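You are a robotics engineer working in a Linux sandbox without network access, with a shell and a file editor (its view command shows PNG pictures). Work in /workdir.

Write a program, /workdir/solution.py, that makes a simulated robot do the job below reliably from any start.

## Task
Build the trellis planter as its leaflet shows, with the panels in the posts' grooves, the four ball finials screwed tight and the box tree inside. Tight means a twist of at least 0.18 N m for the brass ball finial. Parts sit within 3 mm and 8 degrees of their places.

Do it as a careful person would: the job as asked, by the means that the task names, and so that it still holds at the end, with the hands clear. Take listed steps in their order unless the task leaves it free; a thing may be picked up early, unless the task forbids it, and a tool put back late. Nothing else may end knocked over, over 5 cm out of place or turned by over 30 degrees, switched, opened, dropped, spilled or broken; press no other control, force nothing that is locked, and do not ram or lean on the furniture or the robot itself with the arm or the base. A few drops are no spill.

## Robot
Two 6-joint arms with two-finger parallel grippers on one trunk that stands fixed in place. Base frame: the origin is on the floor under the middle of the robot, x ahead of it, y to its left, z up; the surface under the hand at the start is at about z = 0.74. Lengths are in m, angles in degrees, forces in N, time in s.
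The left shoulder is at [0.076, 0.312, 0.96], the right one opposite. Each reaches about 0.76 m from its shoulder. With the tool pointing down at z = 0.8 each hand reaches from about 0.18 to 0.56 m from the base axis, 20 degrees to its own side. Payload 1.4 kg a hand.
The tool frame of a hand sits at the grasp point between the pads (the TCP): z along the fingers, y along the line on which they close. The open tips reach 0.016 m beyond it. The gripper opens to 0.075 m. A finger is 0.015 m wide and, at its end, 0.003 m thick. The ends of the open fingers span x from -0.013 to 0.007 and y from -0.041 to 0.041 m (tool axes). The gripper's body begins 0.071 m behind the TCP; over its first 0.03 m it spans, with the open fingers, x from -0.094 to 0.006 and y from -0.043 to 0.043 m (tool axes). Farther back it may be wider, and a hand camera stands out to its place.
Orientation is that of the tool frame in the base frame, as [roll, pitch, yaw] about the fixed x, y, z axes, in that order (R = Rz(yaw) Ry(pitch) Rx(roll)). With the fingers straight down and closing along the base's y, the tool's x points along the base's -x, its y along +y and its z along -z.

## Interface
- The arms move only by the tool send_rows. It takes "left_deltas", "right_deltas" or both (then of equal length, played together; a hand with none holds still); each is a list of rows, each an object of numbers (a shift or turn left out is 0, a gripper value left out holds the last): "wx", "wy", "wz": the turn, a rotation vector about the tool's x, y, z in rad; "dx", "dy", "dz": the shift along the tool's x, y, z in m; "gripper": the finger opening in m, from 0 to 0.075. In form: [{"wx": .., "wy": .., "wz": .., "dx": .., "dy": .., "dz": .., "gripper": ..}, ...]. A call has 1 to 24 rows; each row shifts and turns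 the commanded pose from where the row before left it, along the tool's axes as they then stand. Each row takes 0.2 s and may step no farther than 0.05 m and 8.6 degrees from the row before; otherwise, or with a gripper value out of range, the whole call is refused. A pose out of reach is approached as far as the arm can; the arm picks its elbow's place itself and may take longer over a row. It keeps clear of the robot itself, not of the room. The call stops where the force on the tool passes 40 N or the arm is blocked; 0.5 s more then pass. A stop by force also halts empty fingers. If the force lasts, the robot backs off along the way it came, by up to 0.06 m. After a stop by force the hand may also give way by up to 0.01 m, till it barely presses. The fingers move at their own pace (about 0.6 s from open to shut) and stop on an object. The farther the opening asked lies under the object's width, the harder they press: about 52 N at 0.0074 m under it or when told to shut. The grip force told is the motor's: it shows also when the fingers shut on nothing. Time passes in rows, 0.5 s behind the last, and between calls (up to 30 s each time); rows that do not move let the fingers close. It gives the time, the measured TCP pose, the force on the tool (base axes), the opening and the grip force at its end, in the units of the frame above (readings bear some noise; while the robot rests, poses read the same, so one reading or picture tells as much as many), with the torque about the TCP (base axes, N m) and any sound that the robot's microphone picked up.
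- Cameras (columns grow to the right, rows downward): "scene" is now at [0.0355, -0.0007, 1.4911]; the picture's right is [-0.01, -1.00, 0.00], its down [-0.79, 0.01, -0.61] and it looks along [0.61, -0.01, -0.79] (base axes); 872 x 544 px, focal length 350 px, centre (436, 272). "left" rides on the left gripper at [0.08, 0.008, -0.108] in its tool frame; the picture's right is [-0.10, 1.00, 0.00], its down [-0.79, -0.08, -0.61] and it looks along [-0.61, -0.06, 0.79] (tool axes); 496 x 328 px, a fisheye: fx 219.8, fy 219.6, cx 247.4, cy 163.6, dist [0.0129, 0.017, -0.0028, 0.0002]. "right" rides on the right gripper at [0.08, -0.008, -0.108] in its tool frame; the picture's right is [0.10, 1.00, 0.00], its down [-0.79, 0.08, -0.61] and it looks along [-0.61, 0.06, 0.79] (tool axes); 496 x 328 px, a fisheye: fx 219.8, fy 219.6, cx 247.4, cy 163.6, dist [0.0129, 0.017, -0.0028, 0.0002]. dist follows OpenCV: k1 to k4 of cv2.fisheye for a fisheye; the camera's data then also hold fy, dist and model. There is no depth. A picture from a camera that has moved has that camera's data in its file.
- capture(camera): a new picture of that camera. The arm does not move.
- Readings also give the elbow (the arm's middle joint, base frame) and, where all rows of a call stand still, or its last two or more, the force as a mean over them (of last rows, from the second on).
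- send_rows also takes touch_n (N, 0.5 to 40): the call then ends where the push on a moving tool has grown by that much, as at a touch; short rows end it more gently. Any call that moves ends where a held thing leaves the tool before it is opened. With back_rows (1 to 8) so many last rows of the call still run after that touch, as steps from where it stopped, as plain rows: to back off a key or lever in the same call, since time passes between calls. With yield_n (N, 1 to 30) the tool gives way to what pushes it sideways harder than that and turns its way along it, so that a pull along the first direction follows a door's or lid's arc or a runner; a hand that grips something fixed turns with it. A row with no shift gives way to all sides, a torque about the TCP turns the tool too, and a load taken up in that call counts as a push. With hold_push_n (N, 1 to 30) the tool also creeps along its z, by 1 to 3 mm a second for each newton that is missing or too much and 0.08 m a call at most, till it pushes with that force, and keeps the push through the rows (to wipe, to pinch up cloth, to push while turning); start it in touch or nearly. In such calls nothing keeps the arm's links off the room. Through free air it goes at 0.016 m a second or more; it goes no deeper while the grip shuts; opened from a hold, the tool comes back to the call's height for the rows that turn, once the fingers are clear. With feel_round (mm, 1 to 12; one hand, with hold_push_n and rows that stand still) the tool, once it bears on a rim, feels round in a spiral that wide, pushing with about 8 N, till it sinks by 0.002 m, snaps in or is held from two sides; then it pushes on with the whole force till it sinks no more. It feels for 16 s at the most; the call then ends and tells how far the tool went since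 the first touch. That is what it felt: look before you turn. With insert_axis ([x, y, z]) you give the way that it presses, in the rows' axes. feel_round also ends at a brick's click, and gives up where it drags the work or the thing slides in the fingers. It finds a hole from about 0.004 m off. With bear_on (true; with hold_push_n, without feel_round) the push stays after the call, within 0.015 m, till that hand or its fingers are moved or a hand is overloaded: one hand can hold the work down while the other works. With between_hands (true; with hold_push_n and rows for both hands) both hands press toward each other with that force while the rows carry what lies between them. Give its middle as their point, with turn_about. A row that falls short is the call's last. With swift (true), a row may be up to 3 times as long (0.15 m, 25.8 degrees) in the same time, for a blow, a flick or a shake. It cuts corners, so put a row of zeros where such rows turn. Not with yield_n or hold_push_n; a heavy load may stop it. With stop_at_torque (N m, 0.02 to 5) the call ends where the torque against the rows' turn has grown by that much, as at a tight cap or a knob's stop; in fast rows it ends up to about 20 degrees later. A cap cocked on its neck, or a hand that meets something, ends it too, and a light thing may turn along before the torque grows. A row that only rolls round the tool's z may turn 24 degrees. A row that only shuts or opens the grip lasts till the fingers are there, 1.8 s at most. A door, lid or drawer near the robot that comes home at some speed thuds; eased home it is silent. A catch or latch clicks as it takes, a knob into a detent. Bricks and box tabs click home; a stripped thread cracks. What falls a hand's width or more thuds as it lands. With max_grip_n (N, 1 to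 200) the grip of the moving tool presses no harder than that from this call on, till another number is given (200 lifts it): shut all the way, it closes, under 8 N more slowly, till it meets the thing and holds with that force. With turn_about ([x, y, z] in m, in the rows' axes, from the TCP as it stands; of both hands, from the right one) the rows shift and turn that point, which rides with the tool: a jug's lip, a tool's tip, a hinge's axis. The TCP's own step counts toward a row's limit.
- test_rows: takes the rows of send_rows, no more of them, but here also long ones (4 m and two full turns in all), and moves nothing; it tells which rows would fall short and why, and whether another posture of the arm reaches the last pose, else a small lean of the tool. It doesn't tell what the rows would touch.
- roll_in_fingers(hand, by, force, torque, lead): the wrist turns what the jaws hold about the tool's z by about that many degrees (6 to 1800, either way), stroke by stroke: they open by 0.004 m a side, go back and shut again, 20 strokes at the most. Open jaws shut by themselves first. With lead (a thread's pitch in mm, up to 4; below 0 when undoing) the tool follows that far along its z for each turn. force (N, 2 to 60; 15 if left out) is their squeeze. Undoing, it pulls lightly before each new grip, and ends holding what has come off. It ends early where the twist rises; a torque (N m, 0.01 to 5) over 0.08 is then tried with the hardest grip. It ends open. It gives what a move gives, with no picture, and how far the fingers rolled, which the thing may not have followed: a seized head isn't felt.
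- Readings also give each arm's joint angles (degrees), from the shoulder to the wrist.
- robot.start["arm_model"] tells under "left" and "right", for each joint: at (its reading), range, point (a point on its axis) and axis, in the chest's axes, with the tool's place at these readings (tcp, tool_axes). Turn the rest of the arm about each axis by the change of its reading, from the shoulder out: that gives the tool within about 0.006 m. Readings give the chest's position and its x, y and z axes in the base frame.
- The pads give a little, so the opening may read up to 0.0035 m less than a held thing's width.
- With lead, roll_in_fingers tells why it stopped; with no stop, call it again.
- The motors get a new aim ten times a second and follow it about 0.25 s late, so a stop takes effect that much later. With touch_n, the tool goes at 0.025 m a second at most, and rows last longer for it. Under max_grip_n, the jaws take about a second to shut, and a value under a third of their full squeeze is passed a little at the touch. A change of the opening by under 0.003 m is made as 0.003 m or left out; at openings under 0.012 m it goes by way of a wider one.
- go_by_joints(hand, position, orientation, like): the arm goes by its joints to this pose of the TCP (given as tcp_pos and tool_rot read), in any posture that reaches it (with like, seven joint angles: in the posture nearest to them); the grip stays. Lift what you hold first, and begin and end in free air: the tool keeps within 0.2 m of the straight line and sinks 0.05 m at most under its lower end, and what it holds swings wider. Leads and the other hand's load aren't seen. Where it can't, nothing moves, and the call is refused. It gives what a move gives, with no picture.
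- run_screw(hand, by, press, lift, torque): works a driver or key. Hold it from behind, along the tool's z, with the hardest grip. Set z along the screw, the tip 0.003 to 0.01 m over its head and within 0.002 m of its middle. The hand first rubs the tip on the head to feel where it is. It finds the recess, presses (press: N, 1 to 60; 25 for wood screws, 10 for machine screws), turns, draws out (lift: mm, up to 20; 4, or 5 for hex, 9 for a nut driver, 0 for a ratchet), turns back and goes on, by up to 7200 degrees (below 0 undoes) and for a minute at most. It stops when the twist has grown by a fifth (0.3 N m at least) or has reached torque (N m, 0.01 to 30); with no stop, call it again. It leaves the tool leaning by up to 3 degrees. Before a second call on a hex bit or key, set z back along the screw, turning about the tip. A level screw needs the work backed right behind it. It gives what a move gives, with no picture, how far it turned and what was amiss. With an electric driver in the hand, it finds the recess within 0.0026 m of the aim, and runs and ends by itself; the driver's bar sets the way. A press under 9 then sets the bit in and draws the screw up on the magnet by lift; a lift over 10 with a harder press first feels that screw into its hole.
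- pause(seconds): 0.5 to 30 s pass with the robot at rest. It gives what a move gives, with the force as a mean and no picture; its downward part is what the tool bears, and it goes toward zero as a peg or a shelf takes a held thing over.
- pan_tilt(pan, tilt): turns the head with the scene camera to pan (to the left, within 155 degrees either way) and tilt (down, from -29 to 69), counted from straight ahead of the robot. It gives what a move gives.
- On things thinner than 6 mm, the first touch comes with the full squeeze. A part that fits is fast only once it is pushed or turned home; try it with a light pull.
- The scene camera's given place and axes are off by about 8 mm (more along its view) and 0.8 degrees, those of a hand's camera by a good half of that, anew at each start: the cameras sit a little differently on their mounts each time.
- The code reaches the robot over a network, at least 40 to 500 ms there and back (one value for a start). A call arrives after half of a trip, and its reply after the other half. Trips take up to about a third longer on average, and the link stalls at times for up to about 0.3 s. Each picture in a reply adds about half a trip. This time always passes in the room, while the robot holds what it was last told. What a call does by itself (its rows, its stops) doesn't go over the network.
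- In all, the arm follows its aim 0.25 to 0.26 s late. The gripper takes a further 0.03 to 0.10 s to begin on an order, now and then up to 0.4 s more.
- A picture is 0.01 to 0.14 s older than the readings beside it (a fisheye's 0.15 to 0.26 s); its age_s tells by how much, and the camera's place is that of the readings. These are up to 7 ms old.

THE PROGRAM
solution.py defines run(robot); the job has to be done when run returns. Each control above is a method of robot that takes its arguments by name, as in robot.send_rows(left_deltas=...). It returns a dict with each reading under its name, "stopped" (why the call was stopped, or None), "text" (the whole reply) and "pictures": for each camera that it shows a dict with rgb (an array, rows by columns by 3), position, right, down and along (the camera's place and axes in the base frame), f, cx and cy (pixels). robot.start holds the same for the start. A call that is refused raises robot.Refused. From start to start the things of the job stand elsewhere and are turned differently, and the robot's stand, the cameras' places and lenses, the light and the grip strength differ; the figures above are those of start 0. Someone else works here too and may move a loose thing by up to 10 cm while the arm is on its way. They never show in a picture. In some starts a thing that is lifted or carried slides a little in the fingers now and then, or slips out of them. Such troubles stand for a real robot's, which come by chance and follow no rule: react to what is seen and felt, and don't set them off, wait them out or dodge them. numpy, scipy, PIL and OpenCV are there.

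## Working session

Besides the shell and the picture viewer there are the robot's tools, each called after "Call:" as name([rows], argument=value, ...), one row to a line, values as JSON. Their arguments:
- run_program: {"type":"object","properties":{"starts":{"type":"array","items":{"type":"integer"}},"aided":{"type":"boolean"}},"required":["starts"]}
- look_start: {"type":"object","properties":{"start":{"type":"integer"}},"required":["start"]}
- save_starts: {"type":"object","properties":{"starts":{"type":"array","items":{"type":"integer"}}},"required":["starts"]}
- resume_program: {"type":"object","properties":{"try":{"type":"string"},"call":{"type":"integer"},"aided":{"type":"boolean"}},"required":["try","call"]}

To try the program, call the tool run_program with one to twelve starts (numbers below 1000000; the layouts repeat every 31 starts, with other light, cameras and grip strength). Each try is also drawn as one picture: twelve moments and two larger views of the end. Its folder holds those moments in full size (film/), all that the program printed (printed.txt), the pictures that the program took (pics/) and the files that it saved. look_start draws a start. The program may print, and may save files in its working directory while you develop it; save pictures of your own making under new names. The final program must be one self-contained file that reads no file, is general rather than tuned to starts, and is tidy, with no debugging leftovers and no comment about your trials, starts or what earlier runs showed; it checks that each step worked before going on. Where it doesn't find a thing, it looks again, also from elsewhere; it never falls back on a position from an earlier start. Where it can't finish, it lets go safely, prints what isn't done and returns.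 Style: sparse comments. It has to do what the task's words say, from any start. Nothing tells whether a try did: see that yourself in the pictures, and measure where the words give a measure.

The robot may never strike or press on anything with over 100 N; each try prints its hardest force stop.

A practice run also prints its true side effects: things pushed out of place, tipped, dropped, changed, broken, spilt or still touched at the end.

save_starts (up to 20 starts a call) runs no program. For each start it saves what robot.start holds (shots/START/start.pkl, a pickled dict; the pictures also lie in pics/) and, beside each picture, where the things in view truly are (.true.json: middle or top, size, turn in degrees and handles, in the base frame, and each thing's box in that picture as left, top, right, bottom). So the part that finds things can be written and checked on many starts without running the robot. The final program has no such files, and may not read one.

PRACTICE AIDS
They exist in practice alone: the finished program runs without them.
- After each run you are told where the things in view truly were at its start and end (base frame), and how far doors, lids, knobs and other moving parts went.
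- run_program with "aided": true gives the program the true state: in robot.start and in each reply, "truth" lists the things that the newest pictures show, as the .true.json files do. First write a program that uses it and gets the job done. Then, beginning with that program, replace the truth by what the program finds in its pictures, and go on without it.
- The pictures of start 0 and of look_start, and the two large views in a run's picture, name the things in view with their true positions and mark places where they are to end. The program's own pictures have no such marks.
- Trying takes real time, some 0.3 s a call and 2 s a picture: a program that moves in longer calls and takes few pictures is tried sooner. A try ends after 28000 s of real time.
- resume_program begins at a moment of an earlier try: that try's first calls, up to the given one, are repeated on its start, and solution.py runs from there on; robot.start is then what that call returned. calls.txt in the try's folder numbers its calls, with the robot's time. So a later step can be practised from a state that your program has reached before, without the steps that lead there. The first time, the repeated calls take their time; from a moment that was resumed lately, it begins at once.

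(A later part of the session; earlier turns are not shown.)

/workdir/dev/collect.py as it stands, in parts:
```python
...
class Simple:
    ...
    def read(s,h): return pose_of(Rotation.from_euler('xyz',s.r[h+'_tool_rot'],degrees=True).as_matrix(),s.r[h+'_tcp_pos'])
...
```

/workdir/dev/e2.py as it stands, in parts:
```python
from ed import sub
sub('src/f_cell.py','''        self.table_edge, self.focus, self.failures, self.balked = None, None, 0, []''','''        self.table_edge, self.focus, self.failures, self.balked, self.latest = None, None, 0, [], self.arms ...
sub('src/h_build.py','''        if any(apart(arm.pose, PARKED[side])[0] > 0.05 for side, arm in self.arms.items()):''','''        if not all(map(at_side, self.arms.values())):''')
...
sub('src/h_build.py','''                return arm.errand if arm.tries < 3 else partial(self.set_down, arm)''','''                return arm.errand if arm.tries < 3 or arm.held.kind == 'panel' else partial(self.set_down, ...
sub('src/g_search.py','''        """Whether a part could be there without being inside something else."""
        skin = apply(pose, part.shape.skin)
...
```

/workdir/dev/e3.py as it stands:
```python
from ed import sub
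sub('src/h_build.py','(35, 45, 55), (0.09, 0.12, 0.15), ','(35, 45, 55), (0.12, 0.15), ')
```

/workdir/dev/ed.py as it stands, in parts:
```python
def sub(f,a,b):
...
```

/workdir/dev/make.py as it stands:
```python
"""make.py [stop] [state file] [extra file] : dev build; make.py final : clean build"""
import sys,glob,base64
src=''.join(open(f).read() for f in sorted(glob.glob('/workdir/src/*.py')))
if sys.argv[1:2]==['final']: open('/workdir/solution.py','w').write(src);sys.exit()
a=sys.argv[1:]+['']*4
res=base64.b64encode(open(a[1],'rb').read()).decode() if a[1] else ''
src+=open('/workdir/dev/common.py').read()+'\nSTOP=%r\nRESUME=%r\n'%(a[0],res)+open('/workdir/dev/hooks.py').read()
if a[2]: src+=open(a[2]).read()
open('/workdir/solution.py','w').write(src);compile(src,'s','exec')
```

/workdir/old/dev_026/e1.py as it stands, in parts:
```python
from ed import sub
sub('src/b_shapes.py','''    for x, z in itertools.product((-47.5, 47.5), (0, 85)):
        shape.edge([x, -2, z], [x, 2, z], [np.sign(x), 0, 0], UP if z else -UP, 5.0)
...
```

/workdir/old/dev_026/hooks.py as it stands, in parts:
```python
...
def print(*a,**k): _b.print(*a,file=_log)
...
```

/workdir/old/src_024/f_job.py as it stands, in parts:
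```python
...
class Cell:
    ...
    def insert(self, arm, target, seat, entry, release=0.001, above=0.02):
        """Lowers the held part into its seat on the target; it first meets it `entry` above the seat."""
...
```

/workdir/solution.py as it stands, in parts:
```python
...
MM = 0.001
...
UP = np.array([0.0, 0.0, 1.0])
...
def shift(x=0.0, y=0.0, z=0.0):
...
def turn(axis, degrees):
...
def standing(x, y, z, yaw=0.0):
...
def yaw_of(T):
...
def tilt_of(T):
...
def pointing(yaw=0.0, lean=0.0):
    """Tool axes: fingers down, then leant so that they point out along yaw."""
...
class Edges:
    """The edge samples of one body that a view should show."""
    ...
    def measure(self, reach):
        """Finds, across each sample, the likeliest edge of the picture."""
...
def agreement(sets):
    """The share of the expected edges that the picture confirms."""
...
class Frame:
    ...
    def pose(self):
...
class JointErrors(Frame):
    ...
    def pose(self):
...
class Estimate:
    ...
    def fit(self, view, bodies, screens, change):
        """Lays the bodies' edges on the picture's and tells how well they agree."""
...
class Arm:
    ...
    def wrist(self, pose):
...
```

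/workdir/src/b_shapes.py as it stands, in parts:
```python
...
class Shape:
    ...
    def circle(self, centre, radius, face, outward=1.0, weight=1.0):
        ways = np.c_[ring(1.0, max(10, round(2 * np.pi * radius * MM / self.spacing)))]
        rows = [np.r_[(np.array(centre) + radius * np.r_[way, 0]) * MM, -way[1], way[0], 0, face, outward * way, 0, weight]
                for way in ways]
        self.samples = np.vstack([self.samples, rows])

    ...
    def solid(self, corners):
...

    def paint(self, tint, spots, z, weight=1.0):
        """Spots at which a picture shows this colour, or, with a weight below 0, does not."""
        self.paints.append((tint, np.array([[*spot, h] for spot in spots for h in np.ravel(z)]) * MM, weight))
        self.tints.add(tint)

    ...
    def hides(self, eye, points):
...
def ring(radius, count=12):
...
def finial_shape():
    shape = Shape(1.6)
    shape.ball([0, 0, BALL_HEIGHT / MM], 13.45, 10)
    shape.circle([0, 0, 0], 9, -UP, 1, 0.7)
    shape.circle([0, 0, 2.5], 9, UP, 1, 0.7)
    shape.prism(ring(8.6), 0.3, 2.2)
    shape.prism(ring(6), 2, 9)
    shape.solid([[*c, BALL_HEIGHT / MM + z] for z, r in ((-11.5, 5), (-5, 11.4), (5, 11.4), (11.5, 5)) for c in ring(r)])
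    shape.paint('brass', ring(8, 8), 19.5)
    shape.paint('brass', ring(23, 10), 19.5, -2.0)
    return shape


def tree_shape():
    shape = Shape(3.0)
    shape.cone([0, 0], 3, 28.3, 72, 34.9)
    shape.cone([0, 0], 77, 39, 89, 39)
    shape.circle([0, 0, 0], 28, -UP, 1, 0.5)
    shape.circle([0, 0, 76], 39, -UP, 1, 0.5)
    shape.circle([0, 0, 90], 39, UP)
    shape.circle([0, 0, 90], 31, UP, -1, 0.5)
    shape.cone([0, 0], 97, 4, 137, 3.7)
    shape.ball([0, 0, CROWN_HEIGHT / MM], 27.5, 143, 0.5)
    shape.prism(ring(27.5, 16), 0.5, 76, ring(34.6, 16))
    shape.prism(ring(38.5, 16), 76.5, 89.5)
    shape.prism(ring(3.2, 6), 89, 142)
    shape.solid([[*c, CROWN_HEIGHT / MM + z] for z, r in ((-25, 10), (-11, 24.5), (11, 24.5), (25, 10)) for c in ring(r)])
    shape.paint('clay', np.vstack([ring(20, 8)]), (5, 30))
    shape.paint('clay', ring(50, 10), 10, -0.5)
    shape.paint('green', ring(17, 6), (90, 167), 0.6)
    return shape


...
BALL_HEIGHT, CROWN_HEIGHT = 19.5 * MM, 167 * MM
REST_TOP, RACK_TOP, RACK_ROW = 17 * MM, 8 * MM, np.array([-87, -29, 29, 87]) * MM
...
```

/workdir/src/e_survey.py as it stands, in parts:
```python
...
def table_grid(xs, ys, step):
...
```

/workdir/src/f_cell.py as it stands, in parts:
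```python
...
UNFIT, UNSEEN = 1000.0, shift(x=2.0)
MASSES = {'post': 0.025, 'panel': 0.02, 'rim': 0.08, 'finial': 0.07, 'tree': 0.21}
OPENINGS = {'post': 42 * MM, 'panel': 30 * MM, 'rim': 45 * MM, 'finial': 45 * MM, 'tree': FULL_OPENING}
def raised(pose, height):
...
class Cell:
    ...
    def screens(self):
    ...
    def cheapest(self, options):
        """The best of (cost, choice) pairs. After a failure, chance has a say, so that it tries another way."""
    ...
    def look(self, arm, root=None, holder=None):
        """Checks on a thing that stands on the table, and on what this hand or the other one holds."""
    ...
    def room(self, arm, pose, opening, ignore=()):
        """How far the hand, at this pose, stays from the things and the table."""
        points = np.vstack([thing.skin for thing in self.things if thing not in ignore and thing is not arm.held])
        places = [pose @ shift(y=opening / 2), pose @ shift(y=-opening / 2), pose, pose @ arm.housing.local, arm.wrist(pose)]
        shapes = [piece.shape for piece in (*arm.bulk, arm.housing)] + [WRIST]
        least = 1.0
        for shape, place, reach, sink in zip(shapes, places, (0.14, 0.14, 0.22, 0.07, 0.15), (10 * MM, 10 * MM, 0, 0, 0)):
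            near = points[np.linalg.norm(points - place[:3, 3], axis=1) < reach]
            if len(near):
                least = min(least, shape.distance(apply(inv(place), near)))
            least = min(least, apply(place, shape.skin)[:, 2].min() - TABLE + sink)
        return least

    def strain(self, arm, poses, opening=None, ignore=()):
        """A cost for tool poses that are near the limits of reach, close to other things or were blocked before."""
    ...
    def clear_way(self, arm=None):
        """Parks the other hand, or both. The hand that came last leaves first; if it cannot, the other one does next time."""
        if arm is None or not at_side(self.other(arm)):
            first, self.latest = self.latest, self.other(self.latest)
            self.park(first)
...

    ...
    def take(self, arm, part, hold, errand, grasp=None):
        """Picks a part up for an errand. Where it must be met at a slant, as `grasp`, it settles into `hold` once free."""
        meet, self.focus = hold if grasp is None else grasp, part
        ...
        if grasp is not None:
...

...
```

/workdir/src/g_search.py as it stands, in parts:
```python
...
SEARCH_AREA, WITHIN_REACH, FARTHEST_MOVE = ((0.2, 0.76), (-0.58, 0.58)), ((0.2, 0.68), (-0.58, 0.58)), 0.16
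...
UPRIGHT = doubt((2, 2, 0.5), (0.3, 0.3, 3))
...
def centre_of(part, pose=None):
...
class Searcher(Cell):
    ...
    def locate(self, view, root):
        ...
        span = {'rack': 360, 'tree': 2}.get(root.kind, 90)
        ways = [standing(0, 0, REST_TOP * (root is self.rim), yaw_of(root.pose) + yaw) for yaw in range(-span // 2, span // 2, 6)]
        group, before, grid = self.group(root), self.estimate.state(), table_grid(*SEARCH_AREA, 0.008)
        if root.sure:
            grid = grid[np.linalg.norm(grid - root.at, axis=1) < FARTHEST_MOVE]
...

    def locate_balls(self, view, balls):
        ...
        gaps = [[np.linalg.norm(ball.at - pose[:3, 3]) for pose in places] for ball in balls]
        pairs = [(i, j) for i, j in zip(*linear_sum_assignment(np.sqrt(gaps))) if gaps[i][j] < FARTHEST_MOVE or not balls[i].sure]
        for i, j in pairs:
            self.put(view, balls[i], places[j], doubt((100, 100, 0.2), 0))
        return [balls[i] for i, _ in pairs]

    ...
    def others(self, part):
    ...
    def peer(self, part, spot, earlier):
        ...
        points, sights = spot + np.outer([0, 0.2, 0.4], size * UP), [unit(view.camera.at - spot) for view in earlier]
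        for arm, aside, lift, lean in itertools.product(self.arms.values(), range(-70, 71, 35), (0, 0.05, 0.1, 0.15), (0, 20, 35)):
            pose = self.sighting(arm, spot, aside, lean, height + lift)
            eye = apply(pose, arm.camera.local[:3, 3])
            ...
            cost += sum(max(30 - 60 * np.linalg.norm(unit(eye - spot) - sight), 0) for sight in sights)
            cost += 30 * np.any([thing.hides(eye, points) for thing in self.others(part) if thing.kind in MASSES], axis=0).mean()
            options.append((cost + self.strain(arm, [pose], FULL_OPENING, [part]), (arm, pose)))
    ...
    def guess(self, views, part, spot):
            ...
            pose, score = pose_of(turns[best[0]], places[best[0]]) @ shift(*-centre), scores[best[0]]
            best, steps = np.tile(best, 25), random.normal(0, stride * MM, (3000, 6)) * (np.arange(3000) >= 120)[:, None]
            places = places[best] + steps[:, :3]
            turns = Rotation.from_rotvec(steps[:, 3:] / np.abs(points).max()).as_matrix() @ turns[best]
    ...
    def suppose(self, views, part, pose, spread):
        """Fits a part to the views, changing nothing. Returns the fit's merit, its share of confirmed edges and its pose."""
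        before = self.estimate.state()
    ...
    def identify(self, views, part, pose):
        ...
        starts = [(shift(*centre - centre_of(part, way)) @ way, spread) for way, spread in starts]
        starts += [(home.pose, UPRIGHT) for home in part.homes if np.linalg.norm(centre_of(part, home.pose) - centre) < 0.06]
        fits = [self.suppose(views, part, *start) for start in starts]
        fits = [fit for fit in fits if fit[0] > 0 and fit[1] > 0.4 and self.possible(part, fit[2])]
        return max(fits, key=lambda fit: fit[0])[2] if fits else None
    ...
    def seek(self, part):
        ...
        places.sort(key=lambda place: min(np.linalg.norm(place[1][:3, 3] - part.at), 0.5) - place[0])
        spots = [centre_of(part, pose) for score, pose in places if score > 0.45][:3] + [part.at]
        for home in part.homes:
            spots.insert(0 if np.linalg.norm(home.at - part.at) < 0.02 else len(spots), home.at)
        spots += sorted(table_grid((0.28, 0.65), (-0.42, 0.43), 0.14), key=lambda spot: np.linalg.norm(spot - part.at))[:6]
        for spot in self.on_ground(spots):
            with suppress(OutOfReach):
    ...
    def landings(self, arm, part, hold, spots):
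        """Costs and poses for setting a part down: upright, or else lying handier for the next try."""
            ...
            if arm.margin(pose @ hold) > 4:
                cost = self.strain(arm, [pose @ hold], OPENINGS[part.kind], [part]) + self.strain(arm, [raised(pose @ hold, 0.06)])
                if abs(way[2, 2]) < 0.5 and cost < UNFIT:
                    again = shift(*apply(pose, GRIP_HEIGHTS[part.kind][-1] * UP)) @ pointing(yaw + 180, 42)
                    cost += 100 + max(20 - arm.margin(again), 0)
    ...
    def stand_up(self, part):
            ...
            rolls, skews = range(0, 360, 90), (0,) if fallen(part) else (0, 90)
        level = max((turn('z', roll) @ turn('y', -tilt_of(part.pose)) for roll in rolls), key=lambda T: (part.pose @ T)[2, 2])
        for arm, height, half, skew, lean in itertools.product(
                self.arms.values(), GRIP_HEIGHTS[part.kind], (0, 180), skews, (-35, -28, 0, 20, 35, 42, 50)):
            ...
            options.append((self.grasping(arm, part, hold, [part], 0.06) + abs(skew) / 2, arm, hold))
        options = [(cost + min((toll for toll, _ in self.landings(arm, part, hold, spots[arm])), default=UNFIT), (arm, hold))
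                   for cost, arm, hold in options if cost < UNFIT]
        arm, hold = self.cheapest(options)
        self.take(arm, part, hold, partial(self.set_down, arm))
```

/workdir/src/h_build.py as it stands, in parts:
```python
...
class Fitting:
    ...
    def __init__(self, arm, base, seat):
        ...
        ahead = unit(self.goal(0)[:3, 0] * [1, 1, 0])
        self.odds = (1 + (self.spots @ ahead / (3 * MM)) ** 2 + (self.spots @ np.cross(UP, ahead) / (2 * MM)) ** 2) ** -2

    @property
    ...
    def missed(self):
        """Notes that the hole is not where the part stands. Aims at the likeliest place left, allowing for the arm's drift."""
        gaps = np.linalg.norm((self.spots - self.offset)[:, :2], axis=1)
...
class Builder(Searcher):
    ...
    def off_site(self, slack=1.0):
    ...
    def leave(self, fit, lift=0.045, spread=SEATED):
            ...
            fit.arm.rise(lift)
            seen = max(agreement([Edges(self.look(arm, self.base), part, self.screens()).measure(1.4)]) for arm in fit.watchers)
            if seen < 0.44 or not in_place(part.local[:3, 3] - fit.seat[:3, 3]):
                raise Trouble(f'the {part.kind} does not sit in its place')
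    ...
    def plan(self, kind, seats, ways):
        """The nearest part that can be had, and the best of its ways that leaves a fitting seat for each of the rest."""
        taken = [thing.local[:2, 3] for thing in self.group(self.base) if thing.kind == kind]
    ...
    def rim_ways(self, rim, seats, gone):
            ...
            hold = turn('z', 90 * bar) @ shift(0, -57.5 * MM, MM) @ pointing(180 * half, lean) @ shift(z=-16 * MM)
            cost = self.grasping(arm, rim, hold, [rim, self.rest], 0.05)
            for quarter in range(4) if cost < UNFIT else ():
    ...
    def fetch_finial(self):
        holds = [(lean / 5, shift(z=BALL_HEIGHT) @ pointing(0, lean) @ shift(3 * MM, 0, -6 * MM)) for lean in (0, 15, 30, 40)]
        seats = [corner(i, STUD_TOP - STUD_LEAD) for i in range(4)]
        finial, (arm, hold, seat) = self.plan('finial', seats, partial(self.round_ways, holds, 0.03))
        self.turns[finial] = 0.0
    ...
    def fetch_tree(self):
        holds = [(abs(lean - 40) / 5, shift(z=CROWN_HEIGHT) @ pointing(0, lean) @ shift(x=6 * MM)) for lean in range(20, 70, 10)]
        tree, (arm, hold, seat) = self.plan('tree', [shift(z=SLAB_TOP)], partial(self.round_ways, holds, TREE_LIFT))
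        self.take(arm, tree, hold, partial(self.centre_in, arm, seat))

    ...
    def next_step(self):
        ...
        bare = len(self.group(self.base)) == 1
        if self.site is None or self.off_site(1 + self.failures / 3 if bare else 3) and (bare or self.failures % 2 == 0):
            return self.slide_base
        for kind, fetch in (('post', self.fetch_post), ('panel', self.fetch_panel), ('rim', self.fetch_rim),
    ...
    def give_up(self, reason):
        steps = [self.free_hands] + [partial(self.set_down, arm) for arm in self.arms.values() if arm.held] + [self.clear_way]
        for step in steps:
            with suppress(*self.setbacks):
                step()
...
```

```bash
cd /workdir; cat dev/ed.py; cat > /tmp/tidy.py <<'E'
import sys; sys.path.insert(0,'/workdir/dev')
from ed import sub
B,F,G,H='src/b_shapes.py','src/f_cell.py','src/g_search.py','src/h_build.py'
sub(B,"""        ways = np.c_[ring(1.0, max(10, round(2 * np.pi * radius * MM / self.spacing)))]
        rows = [np.r_[(np.array(centre) + radius * np.r_[way, 0]) * MM, -way[1], way[0], 0, face, outward * way, 0, weight]
                for way in ways]
""","""        ways = ring(1.0, max(10, round(2 * np.pi * radius * MM / self.spacing)))
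        rows = [np.r_[(centre + radius * np.r_[way, 0]) * MM, -way[1], way[0], 0, face, outward * way, 0, weight]
                for way in ways]
""")
sub(B,"""    shape.solid([[*c, BALL_HEIGHT / MM + z] for z, r in ((-11.5, 5), (-5, 11.4), (5, 11.4), (11.5, 5)) for c in ring(r)])
""","""    shape.barrel(BALL_HEIGHT / MM, (5, 11.4), (11.5, 5))
""")
sub(B,"""    shape.solid([[*c, CROWN_HEIGHT / MM + z] for z, r in ((-25, 10), (-11, 24.5), (11, 24.5), (25, 10)) for c in ring(r)])
""","""    shape.barrel(CROWN_HEIGHT / MM, (11, 24.5), (25, 10))
""")
sub(B,"""    def paint(self, tint""","""    def barrel(self, middle, *levels):
        \"\"\"A round solid, mirrored about the height `middle`; each level is a rise and a radius.\"\"\"
        self.solid([[*c, middle + sign * z] for sign in (-1, 1) for z, r in levels[::sign] for c in ring(r)])

    def paint(self, tint""")
sub(F,"""        places = [pose @ shift(y=opening / 2), pose @ shift(y=-opening / 2), pose, pose @ arm.housing.local, arm.wrist(pose)]
""","""        places = [pose @ shift(y=opening / 2), pose @ shift(y=-opening / 2), pose,
                  pose @ arm.housing.local, arm.wrist(pose)]
""")
sub(F,"""        least = 1.0
        for shape, place, reach, sink in zip(shapes, places, (0.14, 0.14, 0.22, 0.07, 0.15), (10 * MM, 10 * MM, 0, 0, 0)):
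""","""        reaches, sinks, least = (0.14, 0.14, 0.22, 0.07, 0.15), (10 * MM, 10 * MM, 0, 0, 0), 1.0
        for shape, place, reach, sink in zip(shapes, places, reaches, sinks):
""")
sub(F,"Parks the other hand, or both. The hand that came last leaves first; if it cannot, the other one does next time.","Parks the other hand, or both. The one that came last leaves first; if it cannot, they swap next time.")
sub(F,"Picks a part up for an errand. Where it must be met at a slant, as `grasp`, it settles into `hold` once free.","Picks a part up for an errand. If it is met at a slant, as `grasp`, it settles into `hold` once free.")
sub(G,"""        ways = [standing(0, 0, REST_TOP * (root is self.rim), yaw_of(root.pose) + yaw) for yaw in range(-span // 2, span // 2, 6)]
""","""        ways = [standing(0, 0, REST_TOP * (root is self.rim), yaw_of(root.pose) + yaw)
                for yaw in range(-span // 2, span // 2, 6)]
""")
sub(G,"""        pairs = [(i, j) for i, j in zip(*linear_sum_assignment(np.sqrt(gaps))) if gaps[i][j] < FARTHEST_MOVE or not balls[i].sure]
""","""        pairs = [(i, j) for i, j in zip(*linear_sum_assignment(np.sqrt(gaps)))
                 if gaps[i][j] < FARTHEST_MOVE or not balls[i].sure]
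""")
sub(G,"""        for arm, aside, lift, lean in itertools.product(self.arms.values(), range(-70, 71, 35), (0, 0.05, 0.1, 0.15), (0, 20, 35)):
""","""        screens = [thing for thing in self.others(part) if thing.kind in MASSES]
        for arm, aside, lift, lean in itertools.product(
                self.arms.values(), range(-70, 71, 35), (0, 0.05, 0.1, 0.15), (0, 20, 35)):
""")
sub(G,"""[thing.hides(eye, points) for thing in self.others(part) if thing.kind in MASSES], axis=0)""","""[thing.hides(eye, points) for thing in screens], axis=0)""")
sub(G,"""            best, steps = np.tile(best, 25), random.normal(0, stride * MM, (3000, 6)) * (np.arange(3000) >= 120)[:, None]
""","""            best = np.tile(best, 25)
            steps = random.normal(0, stride * MM, (3000, 6)) * (np.arange(3000) >= 120)[:, None]
""")
sub(G,"Fits a part to the views, changing nothing. Returns the fit's merit, its share of confirmed edges and its pose.","Fits a part to the views, changing nothing. Returns the merit, the share of confirmed edges and the pose.")
sub(G,"""        starts += [(home.pose, UPRIGHT) for home in part.homes if np.linalg.norm(centre_of(part, home.pose) - centre) < 0.06]
""","""        starts += [(home.pose, UPRIGHT) for home in part.homes
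                   if np.linalg.norm(centre_of(part, home.pose) - centre) < 0.06]
""")
sub(G,"""        spots += sorted(table_grid((0.28, 0.65), (-0.42, 0.43), 0.14), key=lambda spot: np.linalg.norm(spot - part.at))[:6]
""","""        elsewhere = table_grid((0.28, 0.65), (-0.42, 0.43), 0.14)
        spots += sorted(elsewhere, key=lambda spot: np.linalg.norm(spot - part.at))[:6]
""")
sub(G,"""                cost = self.strain(arm, [pose @ hold], OPENINGS[part.kind], [part]) + self.strain(arm, [raised(pose @ hold, 0.06)])
""","""                cost = self.strain(arm, [pose @ hold], OPENINGS[part.kind], [part])
                cost += self.strain(arm, [raised(pose @ hold, 0.06)])
""")
sub(G,"""        level = max((turn('z', roll) @ turn('y', -tilt_of(part.pose)) for roll in rolls), key=lambda T: (part.pose @ T)[2, 2])
""","""        levels = [turn('z', roll) @ turn('y', -tilt_of(part.pose)) for roll in rolls]
        level = max(levels, key=lambda T: (part.pose @ T)[2, 2])
""")
sub(G,"""        options = [(cost + min((toll for toll, _ in self.landings(arm, part, hold, spots[arm])), default=UNFIT), (arm, hold))
                   for cost, arm, hold in options if cost < UNFIT]
        arm, hold = self.cheapest(options)
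""","""        arm, hold = self.cheapest(
            (cost + min((toll for toll, _ in self.landings(arm, part, hold, spots[arm])), default=UNFIT), (arm, hold))
            for cost, arm, hold in options if cost < UNFIT)
""")
sub(H,"""        self.odds = (1 + (self.spots @ ahead / (3 * MM)) ** 2 + (self.spots @ np.cross(UP, ahead) / (2 * MM)) ** 2) ** -2
""","""        along, across = self.spots @ ahead / (3 * MM), self.spots @ np.cross(UP, ahead) / (2 * MM)
        self.odds = (1 + along ** 2 + across ** 2) ** -2
""")
sub(H,"Notes that the hole is not where the part stands. Aims at the likeliest place left, allowing for the arm's drift.","Notes that the hole is not here. Aims at the likeliest place left, allowing for the arm's drift.")
sub(H,"""            seen = max(agreement([Edges(self.look(arm, self.base), part, self.screens()).measure(1.4)]) for arm in fit.watchers)
""","""            views = (self.look(arm, self.base) for arm in fit.watchers)
            seen = max(agreement([Edges(view, part, self.screens()).measure(1.4)]) for view in views)
""")
sub(H,"The nearest part that can be had, and the best of its ways that leaves a fitting seat for each of the rest.","The nearest part that can be had, and the best of its ways that leaves a seat for each of the rest.")
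sub(H,"""        holds = [(lean / 5, shift(z=BALL_HEIGHT) @ pointing(0, lean) @ shift(3 * MM, 0, -6 * MM)) for lean in (0, 15, 30, 40)]
""","""        holds = [(lean / 5, shift(z=BALL_HEIGHT) @ pointing(0, lean) @ shift(3 * MM, 0, -6 * MM))
                 for lean in (0, 15, 30, 40)]
""")
sub(H,"""        holds = [(abs(lean - 40) / 5, shift(z=CROWN_HEIGHT) @ pointing(0, lean) @ shift(x=6 * MM)) for lean in range(20, 70, 10)]
""","""        holds = [(abs(lean - 40) / 5, shift(z=CROWN_HEIGHT) @ pointing(0, lean) @ shift(x=6 * MM))
                 for lean in range(20, 70, 10)]
""")
sub(H,"""        if self.site is None or self.off_site(1 + self.failures / 3 if bare else 3) and (bare or self.failures % 2 == 0):
""","""        slack = 1 + self.failures / 3 if bare else 3
        if self.site is None or self.off_site(slack) and (bare or self.failures % 2 == 0):
""")
sub(H,"""        steps = [self.free_hands] + [partial(self.set_down, arm) for arm in self.arms.values() if arm.held] + [self.clear_way]
        for step in steps:
""","""        unload = [partial(self.set_down, arm) for arm in self.arms.values() if arm.held]
        for step in (self.free_hands, *unload, self.clear_way):
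""")
sub(H,"hold, [rim, self.rest], 0.05)","hold, [*gone, self.rest], 0.05)")
sub(G,"""        spots = [centre_of(part, pose) for score, pose in places if score > 0.45][:3]""","""        spots = [centre_of(part, pose) for score, pose in places if score > 0.45][:3]""")
E
python /tmp/tidy.py; python dev/make.py final; awk 'length>120{print FNR": "length}' solution.py; grep -n "def places" -A16 src/e_survey.py | head -20
python - <<'E'
import numpy as np,glob
def load(d):
    g={};exec(''.join(open(f).read() for f in sorted(glob.glob(d+'/*.py'))),g);return g
a,b=load('/workdir/old/src_034'),load('/workdir/src')
for k in a['SHAPES']:
    A,B=a['SHAPES'][k],b['SHAPES'][k]
    print(k,np.array_equal(A.samples,B.samples),np.array_equal(A.skin,B.skin),all(np.array_equal(x,y) for x,y in zip(A.solids,B.solids)),all(np.array_equal(x,y) for x,y in zip(A.hulls,B.hulls)))
E
```

```text
def sub(f,a,b):
    f='/workdir/'+f
    s=open(f).read();assert a in s,(f,a);open(f,'w').write(s.replace(a,b))
61:    def places(self, bodies, attitudes, grid, count):
62-        """The best (score, pose) pairs for the first body, with the others fixed to it."""
63-        paints = [(tint, apply(inv(bodies[0].pose) @ body.pose, spots), weight)
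64-                  for body in bodies for tint, spots, weight in body.shape.paints]
65-        scores = np.zeros((len(attitudes), len(grid)))
66-        for score, attitude in zip(scores, attitudes):
67-            for tint, spots, weight in paints:
68-                pixels = self.pixels(grid[:, None] + apply(attitude, spots))
69-                score += weight * self.look_up(self.tints[tint], pixels).mean(1)
70-        best, found = scores.max(0) / sum(max(weight, 0) for _, _, weight in paints), []
71-        for _ in range(count):
72-            i = best.argmax()
73-            found.append((best[i], shift(*grid[i]) @ attitudes[scores[:, i].argmax()]))
74-            best[np.linalg.norm(grid - grid[i], axis=1) < 0.03] = -np.inf
75-        return found
76-
77-
base True True True True
post True True True True
panel True True True True
rack True True True True
rim True True True True
rest True True True True
finial True True True True
tree True True True True
```

```bash
cd /workdir; cat dev/t25.py; cat dev/dry.py | head -80; for d in runs/034_start*; do echo $d $(grep "^way.* tree" $d/log.txt | tail -1 | cut -c1-110) "|" $(grep "^seen" $d/log.txt | tail -1) "|" $(grep "^seated tree" $d/log.txt|tail -1); done
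```

```text
from dry import *
import warnings;warnings.simplefilter('ignore')
R,job=setup(3);job.base.local=standing(.32,.025,TABLE,0);job.site=job.base.at;job.clear_way()
job.picture=lambda arm,kind=View:kind(R.start['pictures'][arm.side],arm.camera)
post=job.loose('post')[0];panel=job.loose('panel')[0]
for part in (post,panel,job.rim,job.finials[0],job.tree):
    t0=time.time();views=[]
    for _ in range(3):
        views.append(job.peer(part,job.on_ground(part.at)[0] if not views else centre_of(part),views));a=job.latest
        print(part.kind,a.side,brief(a.pose),'sight',unit(a.camera.at-centre_of(part)),'dist %.2f'%np.linalg.norm(a.camera.at-centre_of(part)),'px',views[-1].pixels(centre_of(part)).round(),'%.1fs'%(time.time()-t0))
    print(job.guess(views,part,part.at)[1],job.identify(views,part,part.pose))
job.mistrust(post);job.interpret(post,standing(.422,-.037,TABLE,171));print(post.parent,brief(post.pose))
for i,p in enumerate(job.loose('post')[1:]): p.parent,p.local=job.base,corner(i,SLAB_TOP)
for _ in range(2):
    st=job.next_step();st();a=[a for a in job.arms.values() if a.held][0];print(a.errand.func.__name__,brief(a.pose));a.errand();print(brief(post.pose));post.sure=True
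job.mistrust(job.tree);job.interpret(job.tree,standing(.5,-.25,TABLE,-34)@LYING['tree']@turn('z',37));t0=time.time()
job.pick_up([job.tree],job.fetch_tree);a=[a for a in job.arms.values() if a.held][0];print(a.errand.func.__name__,brief(a.pose),time.time()-t0);a.errand();print(brief(job.tree.pose))
"""Kinematic dry run of the plans on all layouts."""
from dv2 import *
import time,traceback,contextlib
G=load('abcdefgh');globals().update(G)
class Ref(Exception): pass
class Fake:
    Refused=Ref
    def __init__(s,st):
        s.start=pickle.load(open(f'/workdir/shots/{st}/start.pkl','rb'));s.T={k:read_pose(s.start,k) for k in SIGN};s.gap={k:.075 for k in SIGN};s.n=0
    def reply(s):
        r=dict(stopped=None,text='');s.n+=1
        for k in SIGN:
            r[k+'_tcp_pos']=s.T[k][:3,3];r[k+'_tool_rot']=Rotation.from_matrix(s.T[k][:3,:3]).as_euler('xyz',degrees=True);r[k+'_finger_gap']=s.gap[k]
        return r
    def go_by_joints(s,hand,position,orientation):
        s.T[hand]=pose_of(Rotation.from_euler('xyz',orientation,degrees=True).as_matrix(),position);return s.reply()
    def roll_in_fingers(s,**k):
        r=s.reply();s.k=getattr(s,'k',0)+1;r['fingers rolled']=(3,1000,1000)[s.k%3];r['text']='rose to the torque';return r
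    def send_rows(s,**k):
        for side in SIGN:
            for row in k.get(side+'_deltas',[]):
                s.T[side]=s.T[side]@step_pose(np.array([row.get(x,0) for x in ROW_KEYS]))
                if 'gripper' in row: s.gap[side]=row['gripper'] or s.width
        return s.reply()
def setup(st):
    R=Fake(st);job=Builder(R);th=truth(st)
    P=lambda t,z=TABLE,dy=0:standing(*t['centre'][:2],z,t['yaw']+dy)
    job.base.local=P(th['slate base'][0]);p=th['trellis panel'];job.rack.local=P(dict(centre=np.mean([t['centre'] for t in p],0),yaw=p[0]['yaw']),dy=90)@shift(y=-.13)
    job.rest.local=P(th['square top rim'][0]);job.rim.local=raised(job.rest.local,.017);job.tree.local=P(th['potted box tree'][0])
    for f,t in zip(job.finials,th['brass ball finial']): f.local=P(t)
    for k in MASSES: MASSES[k]=1e-9
    for t in job.things: t.sure=True
    job.table_edge=.19
    job.picture=lambda arm:None;job.track=lambda *a:None;job.estimate.find=lambda *a:0;job.survey=job.clear_way;job.in_view=lambda *a:False
    job.leave=lambda fit,lift=.045,*a:(job.let_go(fit.arm,job.base,fit.seat),fit.arm.rise(lift))
    rf=job.reach_for
    def reach(arm,thing,*a,**k): R.width=WIDTHS.get(thing.kind,.008);job.target=thing;rf(arm,thing,*a,**k)
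    job.reach_for=reach;job.target=None
    return R,job
def dry(st,verbose=False):
    R,job=setup(st);worst={};costs=[];name=''
    fo=Arm.follow
    def follow(self,path,**k):
        for q in list(path)[::2]:
            T=forward(self.side,q);m=self.margin(T)
            r=job.room(self,T,self.gap,[job.target,job.rest]+([job.base] if 'base' in name else []))*1000
            if self.held:
                pts=apply(T@inv(self.pose),self.held.skin)
                if k.get('free',True) and np.linalg.norm(path[-1]-path[0])>25:
                    r=min([r]+[1000*t.shape.distance(apply(inv(t.pose),pts)) for t in job.things if t is not self.held and t.kind not in('rack','rest')])
            o=job.other(self);g=999
            if not at_side(o): g=KDTree(job.hand_points(o,o.pose)).query(job.hand_points(self,T)[::2])[0].min()*1000
            w=worst.setdefault(name,[99,99,999,999]);w[3]=min(w[3],g);w[0]=min(w[0],m);w[1]=min(w[1],r);w[2]=min(w[2],q[2])
        return fo(self,path,**k)
    Arm.follow=follow
    ch=job.cheapest
    def cheap(o): o=list(o);costs.append((name,min([x[0] for x in o],default=-1)));return ch(o)
    wa=job.watch
    def watch(fit):
        wa(fit);a=fit.watchers[1];place=job.base.pose@fit.seat;s=apply(place,POST_LENGTH*UP)-a.camera.at
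        if verbose or os.environ.get('W'): print(a.side,a.joints.round(),brief(a.pose),'dist %.2f face %.2f'%(np.linalg.norm(s),abs(unit(s)@place[:3,1])))
    job.watch=watch
    job.cheapest=cheap;out='';job.clear_way()
    for i in range(60):
        step=job.next_step()
        if not step: break
        name=(step.args[1] if getattr(step,'func',step).__name__=='pick_up' else getattr(step,'func',step)).__name__.replace('fetch_','')+str(len(job.group(job.base))+len(job.tight)-1)
        try: step()
        except Trouble as e:
            out+=' FAIL %s: %s'%(name,e)
            if verbose: traceback.print_exc()
            break
    else: out+=' ENDLESS'
    Arm.follow=fo
    print(st,'calls',R.n,'base',np.round(job.base.at[:2],3),'pulls',sum('base' in c[0] for c in costs),'|',' '.join('%.0f'%c[1] for c in costs if 'base' not in c[0]),'|',' '.join('%s m%.0f r%.0f q%.0f g%.0f'%(k,*w) for k,w in worst.items() if w[0]<2 or w[1]<4 or w[2]<33 or w[3]<45),out,flush=True)
if __name__=='__main__':
    sts=[int(x) for x in sys.argv[1:]] or range(31)
    for st in sts: dry(st,len(sts)==1)
runs/034_start100 way right tree [640.7 -205.5 740.0 | 0.0 0.0 -1.6] tool [636.1 -206.2 903.1 | -180.0 40.0 -170.8] | seen [0. 0.] [-0.1 -0.3 1.8] tilt 0.2 | seated tree [-0.5 -0.5 2.3 | 0.1 -0.0 0.0]
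runs/034_start101 way right tree [682.4 -268.9 740.0 | 0.0 0.0 -1.0] tool [678.5 -269.1 902.4 | 180.0 50.0 -177.1] | seen [0. 0.] [0.1 0.3 1.1] tilt 0.5 | seated tree [0.3 0.3 0.9 | -0.0 -0.0 0.0]
runs/034_start102 way right tree [669.8 -203.0 740.0 | 0.0 0.0 -5.0] tool [666.0 -203.7 902.4 | 180.0 50.0 -171.0] | seen [-0.1 -0.5] [-0.1 1.3 0.8] tilt 0.3 | seated tree [-0.2 0.7 1.4 | -0.0 0.0 0.0]
runs/034_start103 way right tree [611.8 -185.6 740.0 | 0.0 -0.0 -1.0] tool [607.2 -186.5 903.1 | 180.0 40.0 -168.3] | seen [0. 0.] [0.3 0.4 1.6] tilt 0.7 | seated tree [0.3 0.3 1.9 | 0.0 0.0 0.0]
runs/034_start92 way right tree [672.0 -190.6 740.0 | 0.0 0.0 -1.0] tool [668.2 -191.3 902.4 | 180.0 50.0 -169.9] | seen [0. 0.] [0.1 0.4 1.5] tilt 0.2 | seated tree [0.3 0.3 1.7 | -0.0 0.0 0.0]
runs/034_start93 way right tree [652.3 -245.4 740.0 | 0.0 0.0 -2.0] tool [647.7 -245.9 903.1 | 180.0 40.0 -174.7] | seen [0.7 0.2] [-0.4 0.1 2. ] tilt 0.4 | seated tree [-0.4 0.4 2.3 | 0.0 0.0 0.0]
runs/034_start94 way right tree [666.4 -256.1 740.0 | 0.0 0.0 -1.0] tool [662.6 -256.4 902.4 | 180.0 50.0 -175.9] | seen [-0.6 -0.5] [0.8 0.3 1.9] tilt 0.2 | seated tree [0.7 0.2 2.0 | 0.0 0.0 0.0]
runs/034_start95 way right tree [619.0 -142.1 740.0 | -0.0 0.0 -1.0] tool [614.6 -143.4 903.1 | -180.0 40.0 -164.2] | seen [-0.9 0.2] [-0.3 1.1 0.6] tilt 0.3 | seated tree [-0.3 0.8 1.4 | -0.1 0.0 -0.0]
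runs/034_start96 way right tree [682.2 -227.5 740.0 | -0.0 -0.0 -2.0] tool [678.4 -228.0 902.4 | -180.0 50.0 -173.4] | seen [ 1.3 -0.2] [0.2 0.8 1.1] tilt 0.3 | seated tree [0.3 0.1 1.3 | -0.0 0.0 0.0]
runs/034_start97 way right tree [709.4 -205.3 740.0 | 0.0 0.0 -1.0] tool [706.4 -205.8 901.8 | 180.0 60.0 -171.7] | seen [-0. -0.8] [1.3 0.5 1.4] tilt 0.3 | seated tree [0.1 -1.0 2.2 | 0.0 0.0 -0.0]
runs/034_start98 way right tree [676.9 -238.2 740.0 | 0.0 0.0 -1.0] tool [673.1 -238.6 902.4 | 180.0 50.0 -174.3] | seen [0. 0.] [-0.7 0.6 1.6] tilt 0.3 | seated tree [-0.6 0.7 1.7 | -0.0 -0.0 0.0]
runs/034_start99 way right tree [630.2 -236.2 740.0 | 0.0 0.0 -1.0] tool [625.6 -236.7 903.1 | 180.0 40.0 -173.6] | seen [0. 0.] [-0.3 -1.1 0.8] tilt 0.6 | seated tree [-0.5 -0.4 0.8 | -0.0 0.0 0.0]
```

```bash
cd /workdir/dev; (timeout 500 python dry.py 2 11 23 2>&1 | tail -5) & (timeout 500 python t25.py 2>&1 | tail -12); wait; cd ..; python dev/make.py final; cp solution.py old/solution_035_final.py; tail -5 solution.py; du -sh runs; df -h /workdir | tail -1
```

```text
-0.16724599618464708 None
tree right [475.4 -244.0 966.5 | 180.0 35.0 -173.3] sight [-0.83 -0.1   0.54] dist 0.38 px [239. 102.] 0.2s
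tree right [562.0 -162.0 969.1 | -180.0 35.0 151.7] sight [-0.68  0.36  0.64] dist 0.33 px [241.  76.] 0.4s
tree right [571.1 -307.0 969.0 | -180.0 35.0 -138.3] sight [-0.57 -0.51  0.64] dist 0.33 px [241.  76.] 0.5s
-1.0 None
None [422.0 -37.0 740.0 | 0.0 0.0 171.0]
slide_in [419.1 -36.6 842.2 | -180.0 15.0 171.0]
[264.0 81.0 766.0 | 0.0 0.0 -90.0]
slide_in [365.2 339.5 854.9 | -180.0 10.0 107.0]
[264.0 81.0 766.0 | 0.0 0.0 -90.0]
set_down [583.6 -311.9 819.3 | 179.1 21.8 -149.0] 0.3815932273864746
[329.7 -388.5 767.6 | -0.0 82.0 -120.0]
2 calls 378 base [0.32 0.03] pulls 1 | 3 3 3 5 2 24 2 6 4 12 5 7 1 0 5 5 5 35 43 31 39 0 |  
11 calls 377 base [0.32 0.02] pulls 1 | 3 3 3 5 2 26 2 7 4 13 7 7 0 5 0 5 5 35 42 32 40 0 |  
23 calls 380 base [0.32 0.02] pulls 1 | 5 3 3 3 2 26 2 6 4 13 7 7 0 0 10 5 5 42 35 40 32 0 |  m2 r99 q80 g999 
        print(f'Stopped because {reason}. Not done:', ', '.join(left) or 'parking the arms')


def run(robot):
    Builder(robot).build()
17G	runs
/dev/vda        252G   19G   63G  23% /
```

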